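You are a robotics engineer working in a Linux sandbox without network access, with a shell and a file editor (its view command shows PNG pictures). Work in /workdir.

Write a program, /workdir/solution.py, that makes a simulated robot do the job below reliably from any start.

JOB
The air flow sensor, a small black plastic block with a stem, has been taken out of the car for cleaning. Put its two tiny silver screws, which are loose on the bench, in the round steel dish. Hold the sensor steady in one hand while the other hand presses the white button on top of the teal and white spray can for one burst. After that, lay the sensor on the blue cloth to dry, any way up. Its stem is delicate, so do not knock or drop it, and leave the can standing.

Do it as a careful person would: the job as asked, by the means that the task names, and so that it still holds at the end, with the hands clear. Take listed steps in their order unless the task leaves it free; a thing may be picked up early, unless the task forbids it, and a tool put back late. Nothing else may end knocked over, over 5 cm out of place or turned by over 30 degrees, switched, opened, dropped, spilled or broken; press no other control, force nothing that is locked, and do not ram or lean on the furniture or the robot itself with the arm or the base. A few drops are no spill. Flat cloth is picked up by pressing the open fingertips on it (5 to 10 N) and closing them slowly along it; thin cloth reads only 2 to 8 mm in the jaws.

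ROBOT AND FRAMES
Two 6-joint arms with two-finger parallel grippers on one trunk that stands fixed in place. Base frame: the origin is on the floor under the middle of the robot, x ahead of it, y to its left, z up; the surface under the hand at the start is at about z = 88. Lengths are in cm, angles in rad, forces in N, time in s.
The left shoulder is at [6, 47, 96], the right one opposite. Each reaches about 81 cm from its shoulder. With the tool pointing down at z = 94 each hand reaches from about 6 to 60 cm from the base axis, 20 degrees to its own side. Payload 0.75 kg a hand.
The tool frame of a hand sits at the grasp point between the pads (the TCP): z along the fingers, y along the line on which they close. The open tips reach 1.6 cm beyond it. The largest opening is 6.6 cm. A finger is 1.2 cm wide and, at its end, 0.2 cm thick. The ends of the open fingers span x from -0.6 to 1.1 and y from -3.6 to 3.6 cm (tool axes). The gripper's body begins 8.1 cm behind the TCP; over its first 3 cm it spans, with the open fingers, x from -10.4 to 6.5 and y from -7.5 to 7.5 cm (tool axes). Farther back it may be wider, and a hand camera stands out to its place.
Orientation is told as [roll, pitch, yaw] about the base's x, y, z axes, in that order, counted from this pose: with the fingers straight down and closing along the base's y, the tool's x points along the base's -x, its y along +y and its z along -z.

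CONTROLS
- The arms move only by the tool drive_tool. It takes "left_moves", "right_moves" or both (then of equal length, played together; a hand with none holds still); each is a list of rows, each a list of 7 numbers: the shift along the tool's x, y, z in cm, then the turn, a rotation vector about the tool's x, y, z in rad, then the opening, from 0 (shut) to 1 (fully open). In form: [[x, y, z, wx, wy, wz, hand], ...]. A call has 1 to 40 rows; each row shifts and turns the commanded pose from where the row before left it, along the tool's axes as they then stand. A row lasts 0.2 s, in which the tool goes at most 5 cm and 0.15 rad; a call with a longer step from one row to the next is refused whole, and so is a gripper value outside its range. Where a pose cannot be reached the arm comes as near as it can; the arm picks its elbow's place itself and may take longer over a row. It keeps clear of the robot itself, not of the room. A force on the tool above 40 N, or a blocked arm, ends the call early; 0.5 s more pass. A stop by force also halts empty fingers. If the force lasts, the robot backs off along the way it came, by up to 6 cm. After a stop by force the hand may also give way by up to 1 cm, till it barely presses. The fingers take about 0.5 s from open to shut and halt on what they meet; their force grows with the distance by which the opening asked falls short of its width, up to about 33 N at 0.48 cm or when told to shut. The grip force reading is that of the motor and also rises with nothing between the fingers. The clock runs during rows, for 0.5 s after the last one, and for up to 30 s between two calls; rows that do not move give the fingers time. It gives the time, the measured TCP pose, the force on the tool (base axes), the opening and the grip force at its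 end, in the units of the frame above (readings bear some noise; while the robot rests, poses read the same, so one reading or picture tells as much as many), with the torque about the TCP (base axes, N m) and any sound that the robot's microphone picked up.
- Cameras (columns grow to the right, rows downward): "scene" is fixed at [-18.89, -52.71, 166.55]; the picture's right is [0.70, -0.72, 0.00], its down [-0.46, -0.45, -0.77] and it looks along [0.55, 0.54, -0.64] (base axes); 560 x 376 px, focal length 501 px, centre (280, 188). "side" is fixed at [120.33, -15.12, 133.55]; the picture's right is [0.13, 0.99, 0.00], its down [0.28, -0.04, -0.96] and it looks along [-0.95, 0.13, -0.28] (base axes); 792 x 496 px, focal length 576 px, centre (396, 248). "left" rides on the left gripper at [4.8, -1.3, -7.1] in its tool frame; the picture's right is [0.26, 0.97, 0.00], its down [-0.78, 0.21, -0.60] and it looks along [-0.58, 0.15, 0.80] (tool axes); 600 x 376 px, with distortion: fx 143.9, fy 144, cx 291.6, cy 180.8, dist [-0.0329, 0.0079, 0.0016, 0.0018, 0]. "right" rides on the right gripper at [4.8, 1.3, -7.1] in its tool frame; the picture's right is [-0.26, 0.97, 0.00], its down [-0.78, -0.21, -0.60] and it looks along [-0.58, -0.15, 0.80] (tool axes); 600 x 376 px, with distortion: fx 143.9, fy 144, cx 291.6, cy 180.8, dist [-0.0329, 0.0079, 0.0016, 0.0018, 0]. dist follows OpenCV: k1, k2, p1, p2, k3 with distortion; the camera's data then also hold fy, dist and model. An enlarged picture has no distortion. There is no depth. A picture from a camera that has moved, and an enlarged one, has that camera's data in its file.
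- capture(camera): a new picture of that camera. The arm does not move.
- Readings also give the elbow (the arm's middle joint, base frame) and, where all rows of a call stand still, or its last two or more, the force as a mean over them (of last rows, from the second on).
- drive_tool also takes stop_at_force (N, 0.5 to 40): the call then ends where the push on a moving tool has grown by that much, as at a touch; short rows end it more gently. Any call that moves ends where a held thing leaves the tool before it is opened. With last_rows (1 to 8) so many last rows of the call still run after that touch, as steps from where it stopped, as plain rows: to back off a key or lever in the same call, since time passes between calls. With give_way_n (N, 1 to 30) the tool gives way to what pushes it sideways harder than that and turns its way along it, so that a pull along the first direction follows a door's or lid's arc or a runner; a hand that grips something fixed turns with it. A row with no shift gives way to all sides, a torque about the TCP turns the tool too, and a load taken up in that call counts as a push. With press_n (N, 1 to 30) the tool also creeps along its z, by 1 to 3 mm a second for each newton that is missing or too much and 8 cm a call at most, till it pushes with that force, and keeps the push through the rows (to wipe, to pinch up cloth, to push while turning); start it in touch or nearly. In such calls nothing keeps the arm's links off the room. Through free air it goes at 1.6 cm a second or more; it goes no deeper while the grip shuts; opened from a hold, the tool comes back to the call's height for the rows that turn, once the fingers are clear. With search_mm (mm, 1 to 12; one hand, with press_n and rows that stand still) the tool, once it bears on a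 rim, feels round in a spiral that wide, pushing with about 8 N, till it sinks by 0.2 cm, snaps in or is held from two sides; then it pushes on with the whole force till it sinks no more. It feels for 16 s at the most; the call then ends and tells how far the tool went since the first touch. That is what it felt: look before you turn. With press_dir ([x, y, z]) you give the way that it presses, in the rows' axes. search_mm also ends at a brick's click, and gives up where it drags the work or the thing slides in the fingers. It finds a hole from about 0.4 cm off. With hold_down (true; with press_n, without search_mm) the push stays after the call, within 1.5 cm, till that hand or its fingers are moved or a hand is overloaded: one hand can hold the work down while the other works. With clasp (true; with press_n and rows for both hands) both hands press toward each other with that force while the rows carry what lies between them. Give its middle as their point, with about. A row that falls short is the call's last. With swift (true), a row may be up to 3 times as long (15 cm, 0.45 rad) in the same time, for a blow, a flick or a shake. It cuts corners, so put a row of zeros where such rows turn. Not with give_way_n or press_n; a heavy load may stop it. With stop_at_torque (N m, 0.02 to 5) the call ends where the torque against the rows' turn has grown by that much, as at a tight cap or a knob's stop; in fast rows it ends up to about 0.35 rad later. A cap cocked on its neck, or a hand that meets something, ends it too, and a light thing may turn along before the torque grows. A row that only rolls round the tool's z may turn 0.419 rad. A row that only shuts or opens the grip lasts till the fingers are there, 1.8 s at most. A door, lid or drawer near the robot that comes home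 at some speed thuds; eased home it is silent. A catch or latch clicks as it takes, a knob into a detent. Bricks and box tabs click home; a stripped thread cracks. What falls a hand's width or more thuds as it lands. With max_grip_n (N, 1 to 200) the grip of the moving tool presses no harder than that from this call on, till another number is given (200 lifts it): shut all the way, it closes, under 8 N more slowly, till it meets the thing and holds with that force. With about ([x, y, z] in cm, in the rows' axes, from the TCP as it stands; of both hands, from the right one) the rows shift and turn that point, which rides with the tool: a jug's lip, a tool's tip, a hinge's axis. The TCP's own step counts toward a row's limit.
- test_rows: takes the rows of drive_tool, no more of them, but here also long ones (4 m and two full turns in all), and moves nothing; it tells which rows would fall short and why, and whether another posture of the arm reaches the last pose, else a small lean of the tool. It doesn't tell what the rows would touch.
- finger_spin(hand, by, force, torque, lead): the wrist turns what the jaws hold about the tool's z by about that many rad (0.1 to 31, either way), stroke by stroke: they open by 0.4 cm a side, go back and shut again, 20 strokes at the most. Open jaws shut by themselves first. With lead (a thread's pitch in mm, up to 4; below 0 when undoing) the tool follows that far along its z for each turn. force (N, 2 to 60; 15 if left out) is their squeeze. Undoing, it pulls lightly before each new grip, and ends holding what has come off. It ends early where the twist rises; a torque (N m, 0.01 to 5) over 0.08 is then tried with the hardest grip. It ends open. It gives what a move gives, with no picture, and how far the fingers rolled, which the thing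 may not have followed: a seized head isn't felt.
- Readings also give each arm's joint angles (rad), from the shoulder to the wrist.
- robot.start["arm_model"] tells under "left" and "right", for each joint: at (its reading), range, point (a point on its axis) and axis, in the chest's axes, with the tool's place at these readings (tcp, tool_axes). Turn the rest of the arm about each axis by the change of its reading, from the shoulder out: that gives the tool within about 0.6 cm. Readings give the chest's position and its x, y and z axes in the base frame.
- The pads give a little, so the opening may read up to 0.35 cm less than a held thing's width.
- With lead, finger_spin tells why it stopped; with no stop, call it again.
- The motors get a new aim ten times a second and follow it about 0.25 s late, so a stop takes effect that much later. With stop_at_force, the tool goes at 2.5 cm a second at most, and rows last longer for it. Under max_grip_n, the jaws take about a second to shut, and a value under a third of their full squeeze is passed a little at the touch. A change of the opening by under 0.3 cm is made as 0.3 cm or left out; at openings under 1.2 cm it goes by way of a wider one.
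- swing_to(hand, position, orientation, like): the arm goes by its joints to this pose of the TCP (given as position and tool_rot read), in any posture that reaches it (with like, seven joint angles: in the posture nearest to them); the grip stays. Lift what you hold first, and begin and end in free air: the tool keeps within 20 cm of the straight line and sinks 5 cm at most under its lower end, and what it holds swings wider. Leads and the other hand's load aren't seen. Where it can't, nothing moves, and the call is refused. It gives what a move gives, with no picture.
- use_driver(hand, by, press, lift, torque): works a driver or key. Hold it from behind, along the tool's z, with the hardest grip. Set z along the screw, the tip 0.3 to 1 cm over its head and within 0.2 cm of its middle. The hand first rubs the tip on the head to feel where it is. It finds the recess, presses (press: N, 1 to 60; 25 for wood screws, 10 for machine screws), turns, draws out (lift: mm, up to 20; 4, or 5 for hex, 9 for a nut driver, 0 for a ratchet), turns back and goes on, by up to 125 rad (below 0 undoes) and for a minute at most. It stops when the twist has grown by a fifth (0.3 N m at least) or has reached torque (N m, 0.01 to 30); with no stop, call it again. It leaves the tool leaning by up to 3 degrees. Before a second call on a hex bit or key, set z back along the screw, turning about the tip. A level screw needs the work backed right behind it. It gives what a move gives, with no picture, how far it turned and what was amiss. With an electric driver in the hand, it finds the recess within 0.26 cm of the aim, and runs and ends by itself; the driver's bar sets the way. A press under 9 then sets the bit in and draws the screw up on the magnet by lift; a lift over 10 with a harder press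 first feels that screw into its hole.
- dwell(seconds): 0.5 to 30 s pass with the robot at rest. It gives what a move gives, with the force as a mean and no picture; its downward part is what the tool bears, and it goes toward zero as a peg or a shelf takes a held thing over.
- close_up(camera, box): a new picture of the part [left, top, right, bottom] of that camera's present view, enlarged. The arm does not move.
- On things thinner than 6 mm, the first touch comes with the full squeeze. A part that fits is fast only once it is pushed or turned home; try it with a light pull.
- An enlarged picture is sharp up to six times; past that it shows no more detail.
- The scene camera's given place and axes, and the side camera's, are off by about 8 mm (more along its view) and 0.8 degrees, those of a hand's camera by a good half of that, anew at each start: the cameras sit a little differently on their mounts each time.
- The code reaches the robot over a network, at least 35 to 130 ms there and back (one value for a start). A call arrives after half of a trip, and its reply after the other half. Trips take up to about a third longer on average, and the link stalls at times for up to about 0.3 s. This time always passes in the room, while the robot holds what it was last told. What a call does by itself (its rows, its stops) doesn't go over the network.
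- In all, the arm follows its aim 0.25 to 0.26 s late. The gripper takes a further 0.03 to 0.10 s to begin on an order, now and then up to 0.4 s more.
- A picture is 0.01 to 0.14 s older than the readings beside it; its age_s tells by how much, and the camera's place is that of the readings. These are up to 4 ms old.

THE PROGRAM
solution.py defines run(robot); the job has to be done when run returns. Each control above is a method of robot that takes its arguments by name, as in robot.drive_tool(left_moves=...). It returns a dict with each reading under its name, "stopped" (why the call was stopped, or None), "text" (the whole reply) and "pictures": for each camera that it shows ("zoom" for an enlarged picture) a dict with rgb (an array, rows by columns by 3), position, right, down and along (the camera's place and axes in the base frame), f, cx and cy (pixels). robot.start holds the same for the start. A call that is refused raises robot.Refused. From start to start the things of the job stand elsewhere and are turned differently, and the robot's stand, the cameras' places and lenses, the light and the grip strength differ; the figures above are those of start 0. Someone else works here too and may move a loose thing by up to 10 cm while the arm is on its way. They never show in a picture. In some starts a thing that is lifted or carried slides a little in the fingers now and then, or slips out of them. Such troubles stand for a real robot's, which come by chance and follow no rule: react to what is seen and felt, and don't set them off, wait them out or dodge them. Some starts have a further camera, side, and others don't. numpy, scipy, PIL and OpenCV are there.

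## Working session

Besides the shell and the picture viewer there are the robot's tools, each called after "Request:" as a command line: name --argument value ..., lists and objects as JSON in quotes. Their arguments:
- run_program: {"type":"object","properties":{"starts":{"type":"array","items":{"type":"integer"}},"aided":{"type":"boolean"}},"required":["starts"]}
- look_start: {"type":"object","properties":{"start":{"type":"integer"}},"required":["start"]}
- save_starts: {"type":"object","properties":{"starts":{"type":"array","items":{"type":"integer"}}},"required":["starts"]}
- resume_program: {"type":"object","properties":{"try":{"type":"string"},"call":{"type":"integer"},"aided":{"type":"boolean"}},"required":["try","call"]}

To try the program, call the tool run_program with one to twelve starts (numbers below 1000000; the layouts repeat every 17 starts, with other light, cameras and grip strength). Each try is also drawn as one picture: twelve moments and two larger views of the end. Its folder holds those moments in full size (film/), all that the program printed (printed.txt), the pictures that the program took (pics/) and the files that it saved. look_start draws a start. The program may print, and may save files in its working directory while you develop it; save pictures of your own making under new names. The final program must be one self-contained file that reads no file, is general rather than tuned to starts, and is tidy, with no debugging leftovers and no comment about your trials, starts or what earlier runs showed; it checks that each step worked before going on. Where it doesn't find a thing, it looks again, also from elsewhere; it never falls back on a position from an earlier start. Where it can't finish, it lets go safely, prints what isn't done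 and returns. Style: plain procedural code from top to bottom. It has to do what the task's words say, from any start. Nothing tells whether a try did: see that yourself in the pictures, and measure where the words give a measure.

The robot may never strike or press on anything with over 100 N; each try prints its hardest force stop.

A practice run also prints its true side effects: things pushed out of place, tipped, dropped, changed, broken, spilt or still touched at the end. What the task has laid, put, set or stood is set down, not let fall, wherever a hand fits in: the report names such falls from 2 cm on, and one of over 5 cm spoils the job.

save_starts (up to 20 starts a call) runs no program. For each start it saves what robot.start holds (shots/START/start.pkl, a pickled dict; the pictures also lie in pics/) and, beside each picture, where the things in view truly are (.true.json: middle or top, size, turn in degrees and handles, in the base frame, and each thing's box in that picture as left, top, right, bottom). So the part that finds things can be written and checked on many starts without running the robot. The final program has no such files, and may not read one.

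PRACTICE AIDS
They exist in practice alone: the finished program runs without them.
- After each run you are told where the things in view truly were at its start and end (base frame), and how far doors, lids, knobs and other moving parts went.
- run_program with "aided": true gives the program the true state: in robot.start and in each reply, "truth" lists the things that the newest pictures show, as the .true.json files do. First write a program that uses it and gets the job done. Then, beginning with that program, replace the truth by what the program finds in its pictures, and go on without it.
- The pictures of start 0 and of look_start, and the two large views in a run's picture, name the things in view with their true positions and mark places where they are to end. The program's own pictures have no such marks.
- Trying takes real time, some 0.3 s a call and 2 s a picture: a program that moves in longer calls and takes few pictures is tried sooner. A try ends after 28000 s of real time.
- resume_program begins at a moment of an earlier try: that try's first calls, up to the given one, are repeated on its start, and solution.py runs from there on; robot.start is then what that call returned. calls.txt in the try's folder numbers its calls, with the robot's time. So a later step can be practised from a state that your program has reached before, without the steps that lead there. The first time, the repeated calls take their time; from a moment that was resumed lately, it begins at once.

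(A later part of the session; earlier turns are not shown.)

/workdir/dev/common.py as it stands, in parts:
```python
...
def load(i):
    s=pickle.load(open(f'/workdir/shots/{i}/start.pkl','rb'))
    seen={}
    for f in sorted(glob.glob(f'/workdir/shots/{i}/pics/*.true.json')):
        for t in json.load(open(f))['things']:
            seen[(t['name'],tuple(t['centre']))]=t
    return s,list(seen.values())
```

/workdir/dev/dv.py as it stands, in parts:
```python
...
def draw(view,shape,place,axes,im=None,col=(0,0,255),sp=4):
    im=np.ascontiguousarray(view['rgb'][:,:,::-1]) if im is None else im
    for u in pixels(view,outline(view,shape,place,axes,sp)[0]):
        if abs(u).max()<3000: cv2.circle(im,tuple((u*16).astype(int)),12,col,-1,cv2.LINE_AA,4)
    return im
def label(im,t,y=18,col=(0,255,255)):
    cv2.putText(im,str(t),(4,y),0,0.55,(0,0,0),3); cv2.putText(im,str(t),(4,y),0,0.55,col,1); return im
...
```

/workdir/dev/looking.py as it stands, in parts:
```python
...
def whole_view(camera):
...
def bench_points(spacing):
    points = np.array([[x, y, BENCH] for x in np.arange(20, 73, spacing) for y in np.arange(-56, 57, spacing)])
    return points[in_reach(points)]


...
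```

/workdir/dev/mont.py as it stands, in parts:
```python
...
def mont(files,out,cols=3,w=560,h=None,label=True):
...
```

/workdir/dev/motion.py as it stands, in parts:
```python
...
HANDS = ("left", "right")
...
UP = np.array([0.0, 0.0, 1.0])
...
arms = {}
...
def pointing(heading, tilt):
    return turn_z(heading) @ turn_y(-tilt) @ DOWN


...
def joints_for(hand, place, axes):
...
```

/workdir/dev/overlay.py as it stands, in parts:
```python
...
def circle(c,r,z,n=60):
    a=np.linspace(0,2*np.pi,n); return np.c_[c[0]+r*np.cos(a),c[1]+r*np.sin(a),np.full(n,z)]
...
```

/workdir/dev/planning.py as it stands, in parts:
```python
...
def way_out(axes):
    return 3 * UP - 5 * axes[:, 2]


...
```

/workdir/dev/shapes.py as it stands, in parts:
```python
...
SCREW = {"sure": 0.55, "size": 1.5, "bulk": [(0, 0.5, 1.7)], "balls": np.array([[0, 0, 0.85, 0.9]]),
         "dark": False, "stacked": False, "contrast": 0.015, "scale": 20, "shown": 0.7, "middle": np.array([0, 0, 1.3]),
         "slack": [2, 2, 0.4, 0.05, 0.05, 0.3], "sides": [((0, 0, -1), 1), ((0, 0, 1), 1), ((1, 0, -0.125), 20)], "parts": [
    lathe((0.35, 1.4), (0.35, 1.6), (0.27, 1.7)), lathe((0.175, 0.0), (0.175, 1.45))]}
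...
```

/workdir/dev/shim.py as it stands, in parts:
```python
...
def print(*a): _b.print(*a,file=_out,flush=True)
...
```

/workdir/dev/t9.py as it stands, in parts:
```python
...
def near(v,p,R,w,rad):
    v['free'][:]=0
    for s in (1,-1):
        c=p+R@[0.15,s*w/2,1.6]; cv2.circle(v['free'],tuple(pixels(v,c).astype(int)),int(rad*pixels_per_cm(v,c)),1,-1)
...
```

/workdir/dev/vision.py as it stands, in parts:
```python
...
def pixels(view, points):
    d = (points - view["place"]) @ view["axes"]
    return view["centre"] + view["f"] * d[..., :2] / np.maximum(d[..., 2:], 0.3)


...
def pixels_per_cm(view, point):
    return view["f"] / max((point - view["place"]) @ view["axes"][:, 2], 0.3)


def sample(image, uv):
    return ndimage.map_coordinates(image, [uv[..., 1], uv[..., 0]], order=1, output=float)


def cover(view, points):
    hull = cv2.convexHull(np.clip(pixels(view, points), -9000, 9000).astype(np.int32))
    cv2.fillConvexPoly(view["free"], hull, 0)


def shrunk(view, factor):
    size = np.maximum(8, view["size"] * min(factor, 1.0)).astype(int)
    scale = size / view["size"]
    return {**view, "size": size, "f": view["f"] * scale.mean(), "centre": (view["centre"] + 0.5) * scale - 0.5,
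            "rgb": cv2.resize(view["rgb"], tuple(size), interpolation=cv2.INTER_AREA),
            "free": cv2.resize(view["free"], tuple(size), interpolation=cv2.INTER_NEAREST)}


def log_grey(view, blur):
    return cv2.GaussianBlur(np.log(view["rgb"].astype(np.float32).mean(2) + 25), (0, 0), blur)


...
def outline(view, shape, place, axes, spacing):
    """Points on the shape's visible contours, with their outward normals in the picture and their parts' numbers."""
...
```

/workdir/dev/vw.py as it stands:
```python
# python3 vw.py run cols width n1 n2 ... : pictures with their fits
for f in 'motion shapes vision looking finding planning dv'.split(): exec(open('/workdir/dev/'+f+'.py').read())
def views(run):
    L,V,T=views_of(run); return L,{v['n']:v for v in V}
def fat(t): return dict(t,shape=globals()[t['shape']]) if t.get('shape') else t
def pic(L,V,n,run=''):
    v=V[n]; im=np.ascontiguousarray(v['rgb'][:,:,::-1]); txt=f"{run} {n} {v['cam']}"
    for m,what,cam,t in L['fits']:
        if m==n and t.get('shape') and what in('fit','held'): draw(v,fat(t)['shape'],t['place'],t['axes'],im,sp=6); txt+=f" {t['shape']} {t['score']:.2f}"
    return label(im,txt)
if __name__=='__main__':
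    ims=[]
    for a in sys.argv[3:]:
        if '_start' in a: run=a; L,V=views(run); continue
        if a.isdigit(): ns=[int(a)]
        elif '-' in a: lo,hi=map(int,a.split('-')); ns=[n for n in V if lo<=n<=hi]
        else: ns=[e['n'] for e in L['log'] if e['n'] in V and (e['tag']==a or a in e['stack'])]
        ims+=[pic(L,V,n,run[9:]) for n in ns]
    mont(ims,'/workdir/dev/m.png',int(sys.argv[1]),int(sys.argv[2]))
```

```bash
cd /workdir/dev; grep -E 'SCREW|dish|DISH' ../runs/016_start10/dbg.txt | awk -F'[][]' '$2<300 || $2==""' | awk '{ if ($0 ~ /in dish/ || $5+0>0.55 || $4+0>0.55) print}' | cut -c1-110 | sed -n 5,70p; grep -E 'held|SENSOR' ../runs/016_start10/dbg.txt | tail -14 | cut -c1-120
```

```text
[28] fit left SCREW 0.61 at [38.07 38.75 88.15] up [-0.99  0.    0.12] err [0.71 0.29]
[42] guess  SCREW 0.75 at [37.25 39.04 88.  ] up [0. 0. 1.] err [-0.95  0.64]
[45] fit left SCREW 0.56 at [38.38 38.78 88.04] up [-0. -0.  1.] err [0.18 0.38]
[46] guess  SCREW 0.64 at [52.99 51.56 88.17] up [-0.99 -0.    0.12] err [15.63 13.18]
[48] guess  SCREW 0.63 at [42.4  28.58 88.  ] up [-0.  0.  1.] err [-0.9   0.67]
[52] fit left SCREW 0.73 at [43.54 28.1  88.01] up [-0. -0.  1.] err [0.24 0.2 ]
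[53] fit left SCREW 0.73 at [43.54 28.09 88.  ] up [-0. -0.  1.] err [0.25 0.19]
[57] fit left SCREW 0.85 at [43.3  28.07 88.03] up [-0.02 -0.    1.  ] err [0.02 0.18]
[60] fit left SCREW 0.85 at [43.26 27.98 88.04] up [-0.01 -0.01  1.  ] err [-0.03  0.08]
[63] fit left SCREW 0.87 at [43.28 27.86 88.05] up [-0.02 -0.01  1.  ] err [-0.   -0.04]
[68] fit left DISH 0.76 at [56.77 41.57 88.02] up [ 0.01 -0.02  1.  ] err [0.07 0.27]
[70] fit left DISH 0.74 at [56.7  41.48 87.91] up [-0.02 -0.    1.  ] err [-0.    0.18]
[72] fit left DISH 0.71 at [56.61 41.46 88.02] up [-0.04  0.01  1.  ] err [-0.09  0.16]
[77] fit left DISH 0.75 at [56.64 41.51 87.93] up [-0.03 -0.    1.  ] err [-0.06  0.21]
[79] fit left SCREW 0.60 at [56.55 41.76 89.46] up [-0.99 -0.    0.13] err [0.18 0.23]
in dish 1
[89] guess  SCREW 0.75 at [37.25 39.04 88.  ] up [0. 0. 1.] err [-0.95  0.63]
[132] guess  SCREW 0.61 at [52.93 51.56 88.17] up [-0.99 -0.    0.12] err [-3.33 10.48]
[136] guess  SCREW 0.57 at [ 34.61 -12.21  88.17] up [-0.99 -0.    0.12] err [ -2.9 -51.1]
[139] guess  SCREW 0.57 at [22.29 15.6  88.19] up [-0.99 -0.    0.12] err [-15.65 -23.61]
[142] guess  SCREW 0.56 at [ 44.01 -24.08  88.18] up [-0.99  0.    0.12] err [  5.56 -61.68]
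[150] fit left SCREW 0.58 at [ 51.28 -28.34  88.18] up [-0.99 -0.    0.13] err [ 12.55 -66.09]
[155] fit left SCREW 0.58 at [ 70.17 -27.44  88.18] up [-0.99  0.    0.12] err [ 13.07 -69.38]
[176] fit left SCREW 0.56 at [ 64.87 -26.23  88.16] up [-0.99 -0.    0.13] err [  7.53 -68.14]
[180] fit left SCREW 0.69 at [38.1  38.31 88.02] up [-0.01 -0.01  1.  ] err [-0.1  -0.08]
[184] fit left SCREW 0.68 at [38.31 38.56 88.04] up [-0.01 -0.02  1.  ] err [0.12 0.17]
[187] fit left SCREW 0.63 at [38.27 38.46 88.04] up [-0.01 -0.01  1.  ] err [0.08 0.08]
[192] fit left SCREW 0.70 at [38.3  38.32 88.04] up [-0.02 -0.03  1.  ] err [ 0.11 -0.06]
[197] fit left SCREW 0.66 at [38.28 38.37 88.04] up [-0.02 -0.    1.  ] err [ 0.09 -0.03]
[202] fit left SCREW 0.59 at [37.92 38.34 88.4 ] up [-0.99 -0.    0.13] err [ 0.56 -0.08]
[216] guess  SCREW 0.75 at [37.25 39.05 88.  ] up [0. 0. 1.] err [-0.95  0.65]
[219] fit left SCREW 0.61 at [38.39 38.76 88.02] up [-0.   -0.01  1.  ] err [0.19 0.37]
[222] fit left SCREW 0.69 at [38.58 38.7  88.06] up [-0.   -0.01  1.  ] err [0.38 0.31]
[224] fit left SCREW 0.73 at [38.5  38.52 88.06] up [ 0.   -0.01  1.  ] err [0.3  0.13]
[226] fit left SCREW 0.76 at [38.41 38.43 88.13] up [-0.   -0.01  1.  ] err [0.21 0.03]
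[231] fit left DISH 0.72 at [56.76 41.52 88.03] up [ 0.   -0.02  1.  ] err [0.06 0.22]
[233] fit left DISH 0.68 at [56.81 41.05 88.17] up [-0.02 -0.02  1.  ] err [ 0.11 -0.25]
[235] fit left DISH 0.73 at [56.63 41.41 88.02] up [-0.02  0.01  1.  ] err [-0.07  0.11]
[240] fit left DISH 0.77 at [56.6  41.45 87.87] up [-0.04  0.    1.  ] err [-0.1   0.15]
[244] fit left DISH 0.76 at [56.79 41.69 88.  ] up [ 0.   -0.02  1.  ] err [0.09 0.39]
[248] fit scene DISH 0.75 at [55.73 42.17 87.72] up [-0.01 -0.    1.  ] err [-0.97  0.87]
[253] fit side DISH 0.79 at [55.65 41.23 88.08] up [ 0. -0.  1.] err [-1.05 -0.07]
[255] fit side SCREW 0.65 at [55.61 41.91 89.61] up [-0.99 -0.    0.12] err [-0.72  0.15]
in dish 1
[892] fit left SENSOR 0.41 at [75.06  9.55 88.82] up [0.29 0.95 0.14] err [45.07 15.27]
[893] fit left SENSOR 0.31 at [ 58.14 -21.79  88.78] up [ 0.46 -0.81  0.37] err [ 28.89 -16.19]
[893] found sensor left SENSOR 0.82 at [30.87 -8.97 87.91] up [ 0.02 -0.02  1.  ] err [ 2.1  -0.19]
[896] fit right SENSOR 0.79 at [29.04 -8.28 88.36] up [0.02 0.05 1.  ] err [0.16 0.34]
[899] fit right SENSOR 0.79 at [28.73 -7.96 88.32] up [0.01 0.02 1.  ] err [-0.06  0.73]
[901] fit right SENSOR 0.81 at [28.66 -8.07 88.29] up [ 0. -0.  1.] err [-0.08  0.64]
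[905] fit right SENSOR 0.83 at [28.61 -8.17 88.26] up [-0.   -0.01  1.  ] err [-0.11  0.54]
[909] held right SENSOR 0.80 at [26.95 -6.81 98.04] up [-0.01 -0.04  1.  ] err [-0.09  0.48]
[916] held right SENSOR 0.82 at [26.89 -6.78 98.12] up [-0.01 -0.05  1.  ] err [-0.14  0.51]
[937] held right SENSOR -3419.82 at [-385.86  -37.03 -228.41] up [-0.98  0.   -0.17] err [-410.96  -53.73]
[941] held right SENSOR -7937.36 at [-510.86  -48.23 -405.12] up [-0.98  0.   -0.17] err [-535.96  -64.93]
[943] held right SENSOR -6221.94 at [-460.34  -46.22 -346.16] up [-0.98  0.   -0.17] err [-485.44  -62.92]
[945] held right SENSOR -6240.39 at [-441.53  -42.07 -346.83] up [-0.98  0.   -0.17] err [-466.63  -58.77]
[947] held right SENSOR -3427.19 at [-385.41  -36.79 -228.74] up [-0.98  0.   -0.17] err [-410.51  -53.49]
```

```bash
cd /workdir/dev; python3 vw.py 4 440 016_start10 26-31 44 45 79 91-94 180 202 231 241 242 245 246 249 255 320-323 937
```

```text
(no output)
```

View /workdir/dev/m.png

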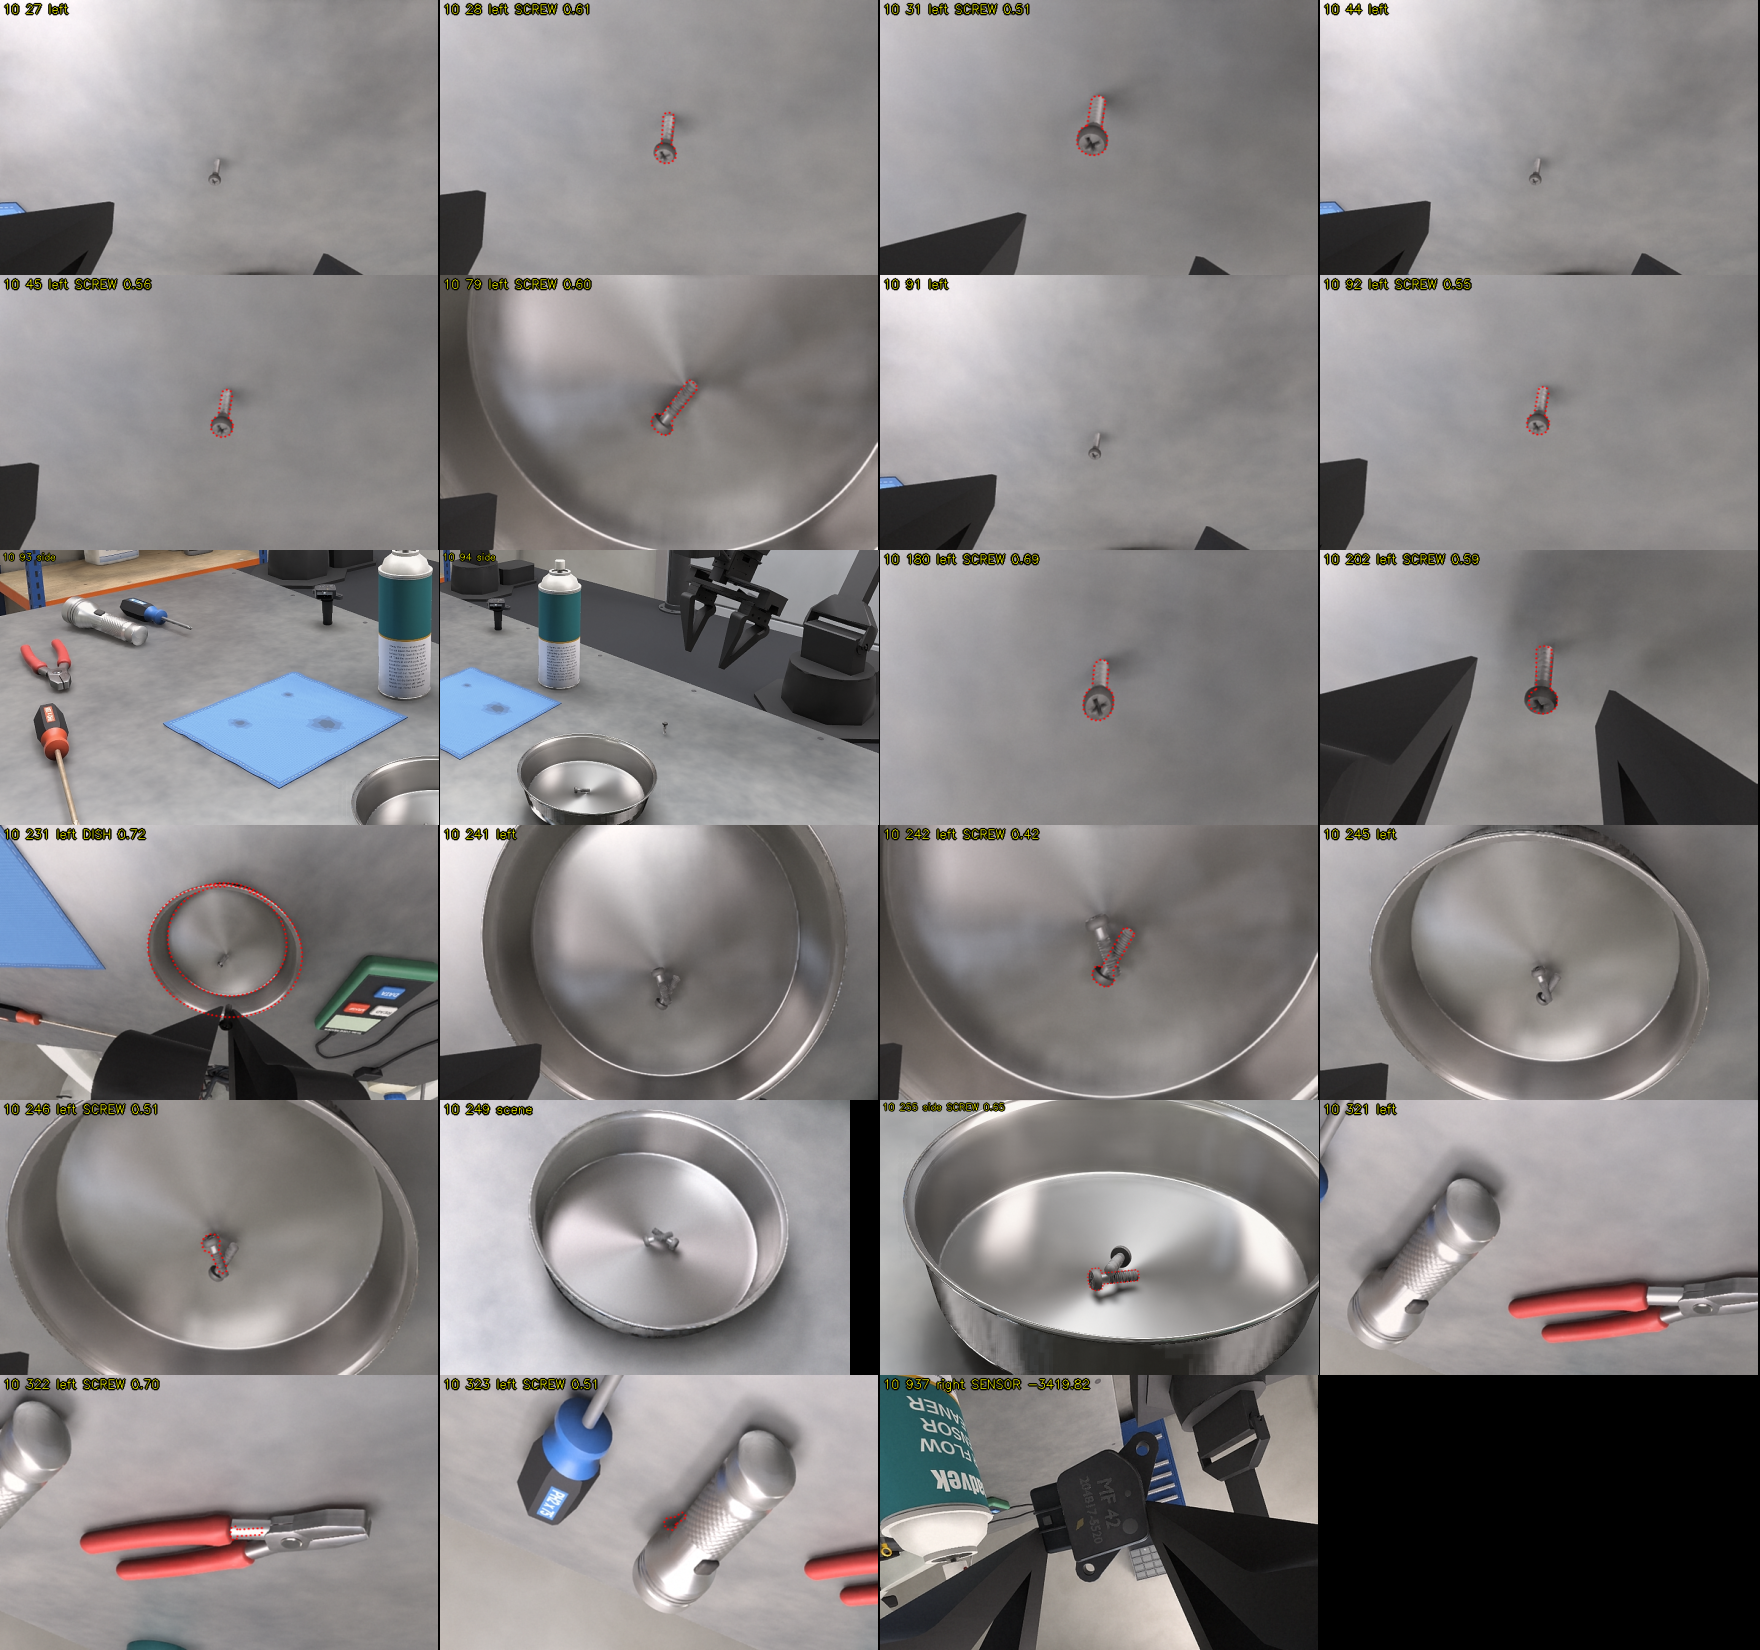

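```bash
cd /workdir/dev; cat > t37.py <<'E'
exec(open('/workdir/dev/vw.py').read().split("if __name__")[0])
S=[]
for run in sorted(os.path.basename(p) for p in glob.glob('/workdir/runs/01[3567]_*')):
    L,V=views(run)
    for m,w,c,t in L['fits']:
        if w=='fit' and t.get('shape')=='SCREW' and m in V:
            v=V[m]; e=L['log'][m-1]; ce=t['place']+t['axes']@[0,0,.85]
            tr=[np.array(x['centre']) for x in e['truth'] if x['name']=='cross-head screw']
            d=min([np.hypot(*(ce-x)[:2]) for x in tr],default=99); near=min(tr,key=lambda x:np.hypot(*(ce-x)[:2])) if tr else None
            cv=whole_view(c); uv=pixels(cv,bench_points(2)); 
            if c in HANDS:
                arms.update(L['log'][0]['arms']); cv=whole_view(c); uv=pixels(cv,bench_points(2))
            u,ww=uv[sample(cv['free'],uv)>0.9].astype(int).T; cast=np.median(cv['rgb'][ww,u],0); cast/=cast.mean()
            vv={k:v[k] for k in ('place','axes','f','centre','size','free')}; vv['rgb']=np.clip(v['rgb']/cast,0,255).astype(np.uint8)
            S.append(dict(run=run,n=m,cam=c,view=vv,fit=t,d=d,dish='screws_in_dish' in e['stack'],stack=e['stack'],z=near[2] if tr else 0))
pickle.dump(S,open('screws.pkl','wb')); print(len(S),sum(s['d']<3 for s in S))
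m=L['start']['arm_model']['left']; print({k:v for k,v in m.items()} if isinstance(m,dict) else m)
E
python3 t37.py | cut -c1-1200
```

```text
428 250
{'at': [-0.00087, -0.33632, 0.0, 1.58563, -0.0014, 1.90066, -0.0014], 'range': [[-3.05433, 3.05433], [-1.81514, 1.22173], [0.0, 0.0], [0.03491, 3.10669], [-3.05433, 3.05433], [-1.8326, 2.19911], [-3.05433, 3.05433]], 'point': [[6.0, 47.0, -4.8], [6.0, 47.0, 0.0], [6.0, 47.0, 0.0], [1.72, 47.0, 30.28], [20.69, 47.01, 36.6], [30.18, 47.02, 39.77], [30.09, 47.03, 29.29]], 'axis': [[0.0, 0.0, -1.0], [-0.0008, 1.0, 0.0], [0.0, 0.0, 0.0], [-0.0008, 1.0, 0.0], [-0.9487, -0.0008, -0.316], [-0.0012, 1.0, 0.0013], [0.0083, -0.0013, 1.0]], 'slides': [False, False, False, False, False, False, False], 'tcp': [30.02, 47.05, 19.79], 'tool_axes': [[-1.0, -0.0007, 0.0075], [-0.0007, 1.0, 0.0013], [-0.0075, 0.0013, -1.0]]}
```

```bash
cd /workdir/dev; cat > t38.py <<'E'
exec(open('/workdir/dev/vw.py').read().split("if __name__")[0])
for d in (72,74,75,76,77,78):
    s=f"{d}: "
    for tilt in (1.13,1.2,1.27,1.34,1.41,1.48,1.55):
        ax=pointing(0,tilt); p=np.array([6+d,47,108.])-ax@[0.75,0,1.6]; q=joints_for('left',p,ax); q2=joints_for('left',p+way_out(ax),ax); q3=joints_for('left',p+0.9*UP,ax)
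        s+=f" t{tilt} e{q3[2]:.2f} w{q[4]*np.cos(q[3]):.2f} |"
    print(s)
for run in sorted(glob.glob('/workdir/runs/01[56]_*')):
    L=pickle.load(open(run+'/log.pkl','rb')); B={}
    for e in L['log']:
        if e['call'][0]=='drive_tool':
            h='left' if 'left_moves' in e['call'][1] else 'right'; q=e[h+'_joint angles']; k=min(int(q[3]*10),12)
            B[k]=max(B.get(k,0),round(np.linalg.norm(e[h+'_wrist_force'])))
    print(run[-11:],sorted(B.items()))
E
python3 t38.py
```

```text
72:  t1.13 e0.84 w0.49 | t1.2 e0.94 w0.35 | t1.27 e1.03 w0.22 | t1.34 e1.11 w0.09 | t1.41 e1.16 w-0.03 | t1.48 e1.21 w-0.15 | t1.55 e1.25 w-0.26 |
74:  t1.13 e0.60 w0.59 | t1.2 e0.75 w0.43 | t1.27 e0.86 w0.29 | t1.34 e0.95 w0.16 | t1.41 e1.02 w0.03 | t1.48 e1.07 w-0.09 | t1.55 e1.11 w-0.21 |
75:  t1.13 e0.40 w0.67 | t1.2 e0.63 w0.48 | t1.27 e0.76 w0.33 | t1.34 e0.86 w0.20 | t1.41 e0.94 w0.07 | t1.48 e1.00 w-0.06 | t1.55 e1.04 w-0.17 |
76:  t1.13 e0.20 w0.81 | t1.2 e0.45 w0.56 | t1.27 e0.64 w0.39 | t1.34 e0.76 w0.24 | t1.41 e0.84 w0.11 | t1.48 e0.91 w-0.02 | t1.55 e0.96 w-0.14 |
77:  t1.13 e0.20 w0.80 | t1.2 e0.20 w0.72 | t1.27 e0.46 w0.46 | t1.34 e0.63 w0.30 | t1.41 e0.74 w0.15 | t1.48 e0.81 w0.03 | t1.55 e0.87 w-0.10 |
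78:  t1.13 e0.20 w0.80 | t1.2 e0.20 w0.71 | t1.27 e0.20 w0.62 | t1.34 e0.45 w0.37 | t1.41 e0.60 w0.21 | t1.48 e0.70 w0.08 | t1.55 e0.76 w-0.05 |
/015_start0 [(9, 25), (10, 27), (11, 24), (12, 17)]
/015_start1 [(9, 27), (10, 28), (11, 26), (12, 16)]
/015_start2 [(8, 18), (9, 16), (10, 28), (11, 27), (12, 24)]
/015_start3 [(8, 21), (9, 16), (10, 19), (11, 15), (12, 13)]
/015_start4 [(9, 16), (10, 29), (11, 27), (12, 16)]
/015_start5 [(7, 13), (8, 22), (9, 16), (10, 8), (11, 6), (12, 11)]
016_start10 [(7, 21), (8, 5), (9, 20), (10, 19), (11, 22), (12, 35)]
/016_start3 [(8, 4), (9, 13), (10, 12), (11, 27), (12, 26)]
/016_start5 [(7, 17), (8, 18), (9, 24), (10, 18), (11, 16), (12, 21)]
/016_start6 [(8, 21), (9, 31), (10, 28), (11, 21), (12, 18)]
/016_start7 [(10, 23), (11, 17), (12, 14)]
/016_start9 [(8, 31), (9, 32), (10, 28), (11, 19), (12, 15)]
```

```bash
cd /workdir/dev; cat > t39.py <<'E'
exec(open('/workdir/dev/vw.py').read().split("if __name__")[0])
S=pickle.load(open('screws.pkl','rb'))
def feats(v,t):
    sc=pixels_per_cm(v,t['place']); v=shrunk(v,30/sc); sc=pixels_per_cm(v,t['place'])
    m=dict(v,free=np.ones_like(v['free']))
    for p in SCREW['parts']: cover(m,p@t['axes'].T+t['place'])
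    d=cv2.distanceTransform(m['free'],cv2.DIST_L2,3)/sc
    g=log_grey(v,0.03*sc); b=cv2.GaussianBlur(np.abs(g-log_grey(v,0.12*sc)),(0,0),0.06*sc)
    ins=(d==0)&(v['free']>0); out=(d>0.3)&(d<1.0)&(v['free']>0)
    rgb=cv2.blur(v['rgb'],(3,3)).astype(float); sat=rgb.max(2)/(rgb.min(2)+5)
    if ins.sum()<5 or out.sum()<5: return 0,1,1,2
    return np.percentile(b[ins],25),np.percentile(b[out],50),np.percentile(b[out],80),np.percentile(sat[ins],70)
for s in S: s['f']=feats(s['view'],s['fit'])
pickle.dump(S,open('screws.pkl','wb'))
im=np.full((800,1600,3),255,np.uint8)
for s in S:
    f=s['f']; col=(0,160,0) if s['d']<3 else (0,0,255)
    for k,r in enumerate((f[0]/(f[1]+0.002),f[0]/(f[2]+0.002))):
        c=(int(k*800+np.clip(s['fit']['score'],0,1)*780),int(500-150*np.log(max(r,0.15))))
        cv2.circle(im,c,4,col,1 if s['dish'] else -1)
for k in (0,1):
    for x in (0.4,0.5,0.6,0.7): cv2.line(im,(int(k*800+x*780),0),(int(k*800+x*780),800),(200,200,200))
for r in (0.5,1,2,4,8): cv2.line(im,(0,int(500-150*np.log(r))),(1600,int(500-150*np.log(r))),(200,200,200)); cv2.putText(im,str(r),(0,int(500-150*np.log(r))),0,0.6,(0,0,0))
cv2.imwrite('m.png',im)
E
python3 t39.py
```

```text
(no output)
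```

View /workdir/dev/m.png

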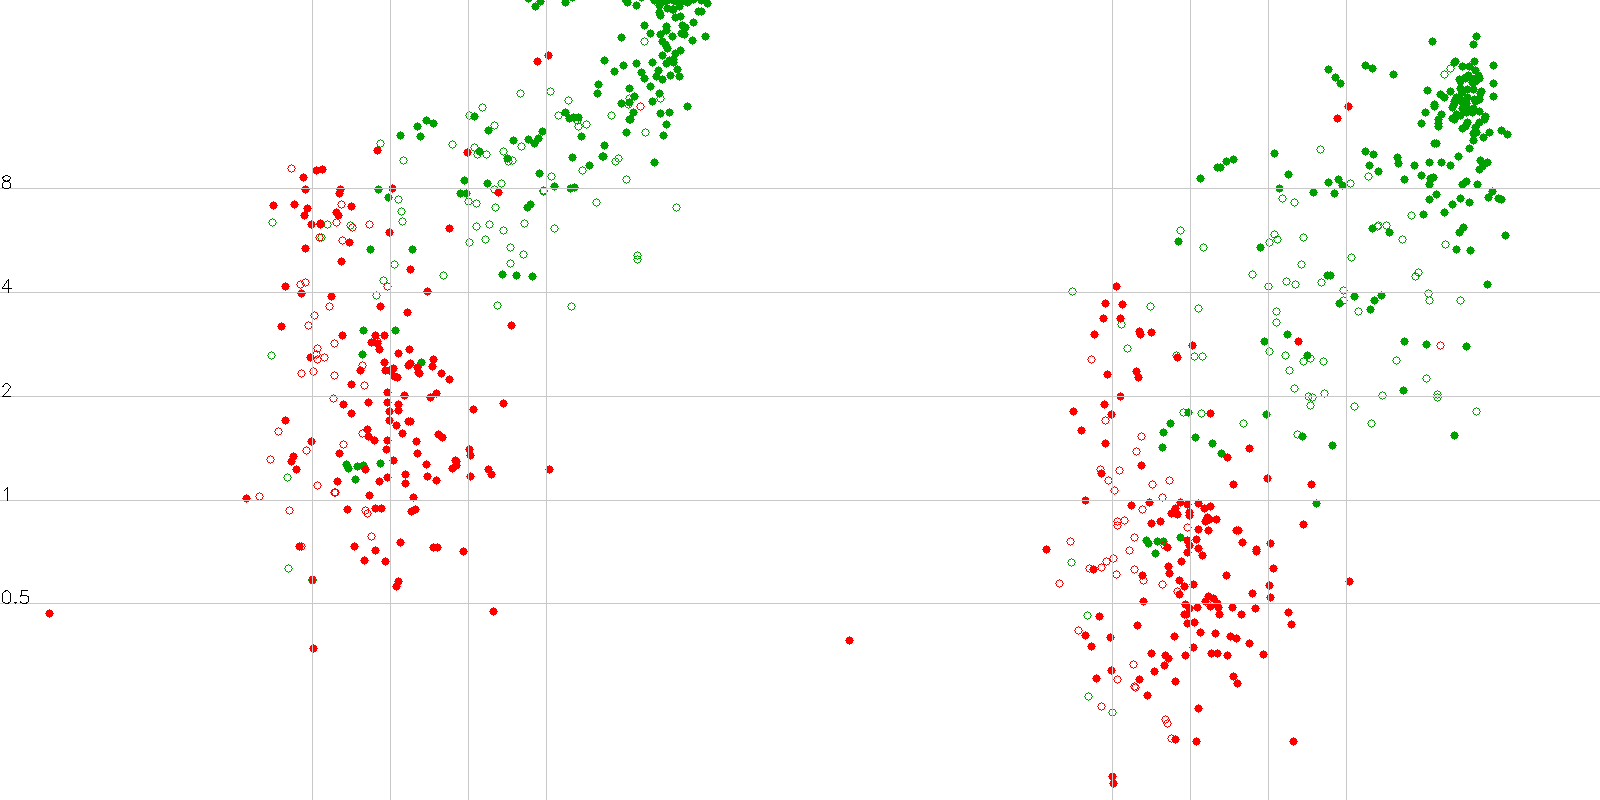

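```bash
cd /workdir/dev; cat > t40.py <<'E'
exec(open('/workdir/dev/vw.py').read().split("if __name__")[0])
S=pickle.load(open('screws.pkl','rb'))
for s in S:
    f=s['f']; s['c']=s['fit']['score']+0.1*np.clip(np.log(f[0]/(np.sqrt(f[1]*f[2])+0.002)/3+1e-9),-2,1.2)
def crop(s):
    v=s['view']; t=s['fit']; im=draw(v,SCREW,t['place'],t['axes'],sp=9); c=pixels(v,t['place']+t['axes']@[0,0,.85]); r=int(2.5*pixels_per_cm(v,t['place']))
    im=cv2.getRectSubPix(im,(2*r,2*r),tuple(map(float,c))); im=cv2.resize(im,(220,220))
    return label(label(im,f"{s['run'][1:3]}s{s['run'][9:]} {s['n']} d{s['d']:.1f}"),f"{t['score']:.2f}>{s['c']:.2f}",210)
F=sorted([s for s in S if s['d']>=3],key=lambda s:-s['c'])[:16]
T=sorted([s for s in S if s['d']<3 and s['c']>0.42],key=lambda s:s['c'])[:24]
mont([crop(s) for s in F+T],'m.png',8,220)
E
python3 t40.py
```

```text
(no output)
```

View /workdir/dev/m.png

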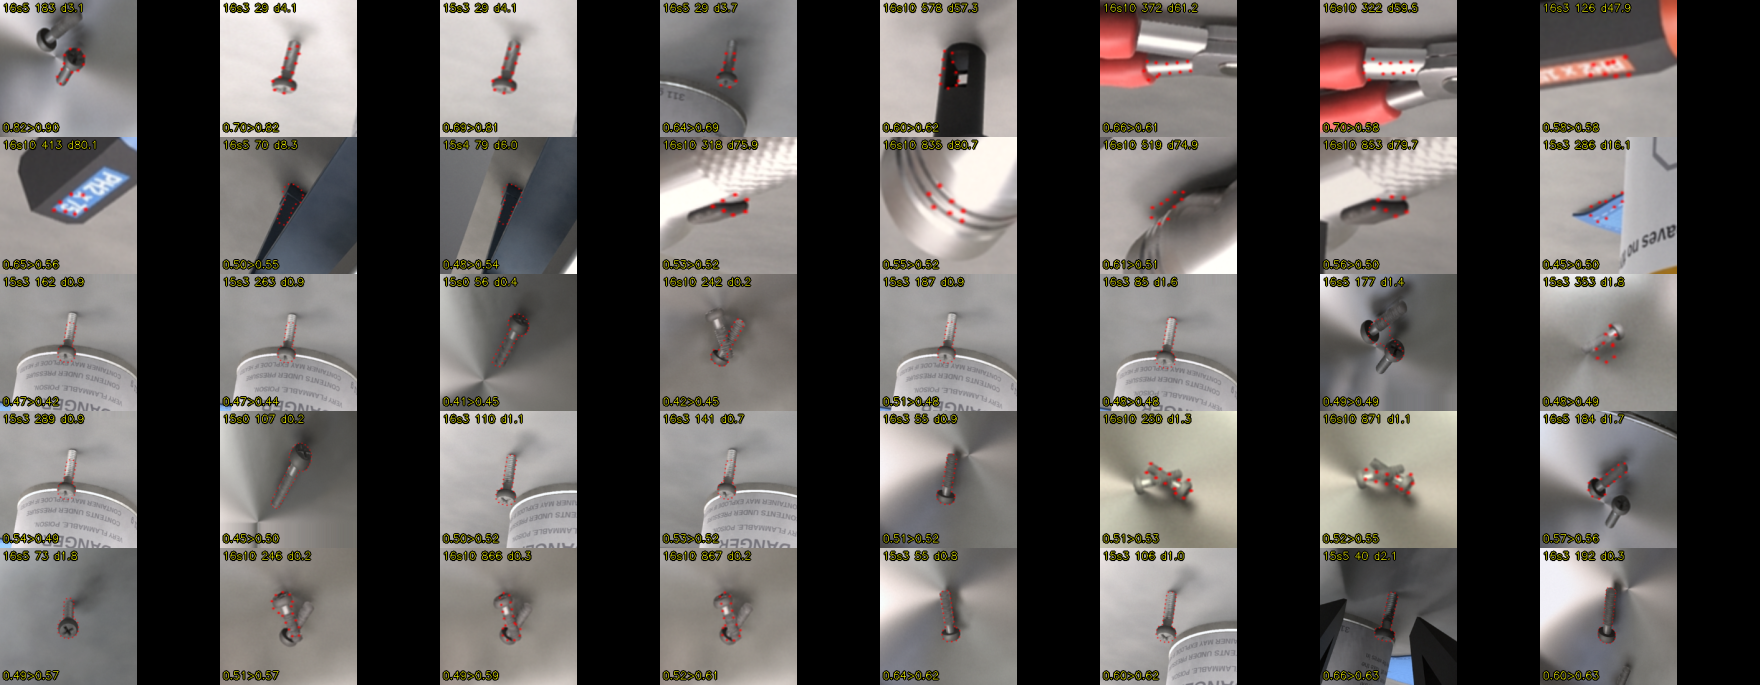

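```bash
cd /workdir/dev; cat > t41.py <<'E'
exec(open('/workdir/dev/vw.py').read().split("if __name__")[0])
S=pickle.load(open('screws.pkl','rb'))
def loneness(view, place, axes):
    view = shrunk(view, 30 / pixels_per_cm(view, place))
    scale = pixels_per_cm(view, place)
    detail = cv2.GaussianBlur(np.abs(log_grey(view, 0.03 * scale) - log_grey(view, 0.12 * scale)), (0, 0), 0.06 * scale)
    points, normals, _ = outline(view, SCREW, place, axes, 3.0)
    uv = pixels(view, points)
    around = np.vstack([uv + away * scale * normals for away in (0.35, 0.65, 0.95)])
    around = around[sample(view["free"], around) > 0.9]
    if len(around)<5: return 0
    r, g, b = (sample(view["rgb"][..., k], around) for k in range(3))
    ground = (r < 1.25 * g) & (g > 50)
    own = np.percentile(sample(detail, uv - 0.1 * scale * normals), 25)
    return np.mean(ground / (1 + (K * sample(detail, around) / (own+1e-4)) ** 2))
for K in (2,3,4):
    for s in S: s['p']=loneness(s['view'],s['fit']['place'],s['fit']['axes'])
    for w in (0.3,0.45,0.6):
        for s in S: s['c']=s['fit']['score']+w*(s['p']-0.6)
        F=sorted([s['c'] for s in S if s['d']>=4.5 and not s['dish']])[::-1]; FD=sorted([s['c'] for s in S if s['d']>=3.3 and s['dish']])[::-1]
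        T=sorted([s['c'] for s in S if s['d']<3 and not s['dish'] and s['fit']['score']>0.48]); TD=sorted([s['c'] for s in S if s['d']<2.5 and s['dish'] and s['fit']['score']>0.48])
        print(K,w,'F',np.array(F[:5]),'T',np.array(T[:24:3]),'FD',np.array(FD[:3]),'TD',np.array(TD[:15:3]))
K=3
for s in S: s['p']=loneness(s['view'],s['fit']['place'],s['fit']['axes']); s['c']=s['fit']['score']+0.45*(s['p']-0.6)
exec('def crop'+open('t40.py').read().split('def crop')[1].split('F=sorted')[0])
F=sorted([s for s in S if s['d']>=4.5],key=lambda s:-s['c'])[:12]
T=sorted([s for s in S if s['d']<3 and s['c']>0.38 and not s['dish']],key=lambda s:s['c'])[:24]
cv2.imwrite('m.png',np.vstack([np.hstack([crop(s) for s in (F+T)[i:i+6]]) for i in range(0,36,6)]))
E
python3 t41.py
```

```text
2 0.3 F [0.66 0.64 0.61 0.61 0.6 ] T [0.41 0.56 0.63 0.66 0.67 0.69 0.72 0.74] FD [0.54 0.5  0.48] TD [0.5  0.55 0.56 0.64 0.67]
2 0.45 F [0.66 0.64 0.63 0.63 0.62] T [0.37 0.57 0.67 0.7  0.71 0.73 0.76 0.79] FD [0.56 0.52 0.5 ] TD [0.51 0.56 0.59 0.65 0.7 ]
2 0.6 F [0.66 0.66 0.65 0.65 0.64] T [0.33 0.59 0.69 0.74 0.76 0.78 0.8  0.85] FD [0.58 0.53 0.52] TD [0.51 0.58 0.62 0.66 0.72]
3 0.3 F [0.64 0.61 0.6  0.58 0.57] T [0.39 0.53 0.62 0.64 0.65 0.67 0.71 0.73] FD [0.52 0.48 0.47] TD [0.47 0.52 0.54 0.61 0.65]
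3 0.45 F [0.63 0.6  0.59 0.59 0.58] T [0.34 0.54 0.63 0.67 0.69 0.71 0.74 0.78] FD [0.53 0.48 0.48] TD [0.46 0.53 0.55 0.6  0.66]
3 0.6 F [0.62 0.61 0.61 0.61 0.6 ] T [0.29 0.54 0.64 0.71 0.74 0.75 0.77 0.82] FD [0.54 0.49 0.49] TD [0.45 0.52 0.56 0.62 0.67]
4 0.3 F [0.63 0.59 0.58 0.55 0.55] T [0.38 0.52 0.61 0.63 0.64 0.65 0.69 0.72] FD [0.5  0.46 0.45] TD [0.44 0.5  0.52 0.59 0.63]
4 0.45 F [0.61 0.58 0.56 0.56 0.56] T [0.32 0.51 0.6  0.65 0.67 0.69 0.71 0.76] FD [0.5  0.46 0.46] TD [0.42 0.5  0.52 0.57 0.63]
4 0.6 F [0.6  0.59 0.59 0.57 0.56] T [0.26 0.51 0.6  0.68 0.71 0.73 0.75 0.79] FD [0.5  0.47 0.45] TD [0.39 0.48 0.52 0.59 0.63]
```

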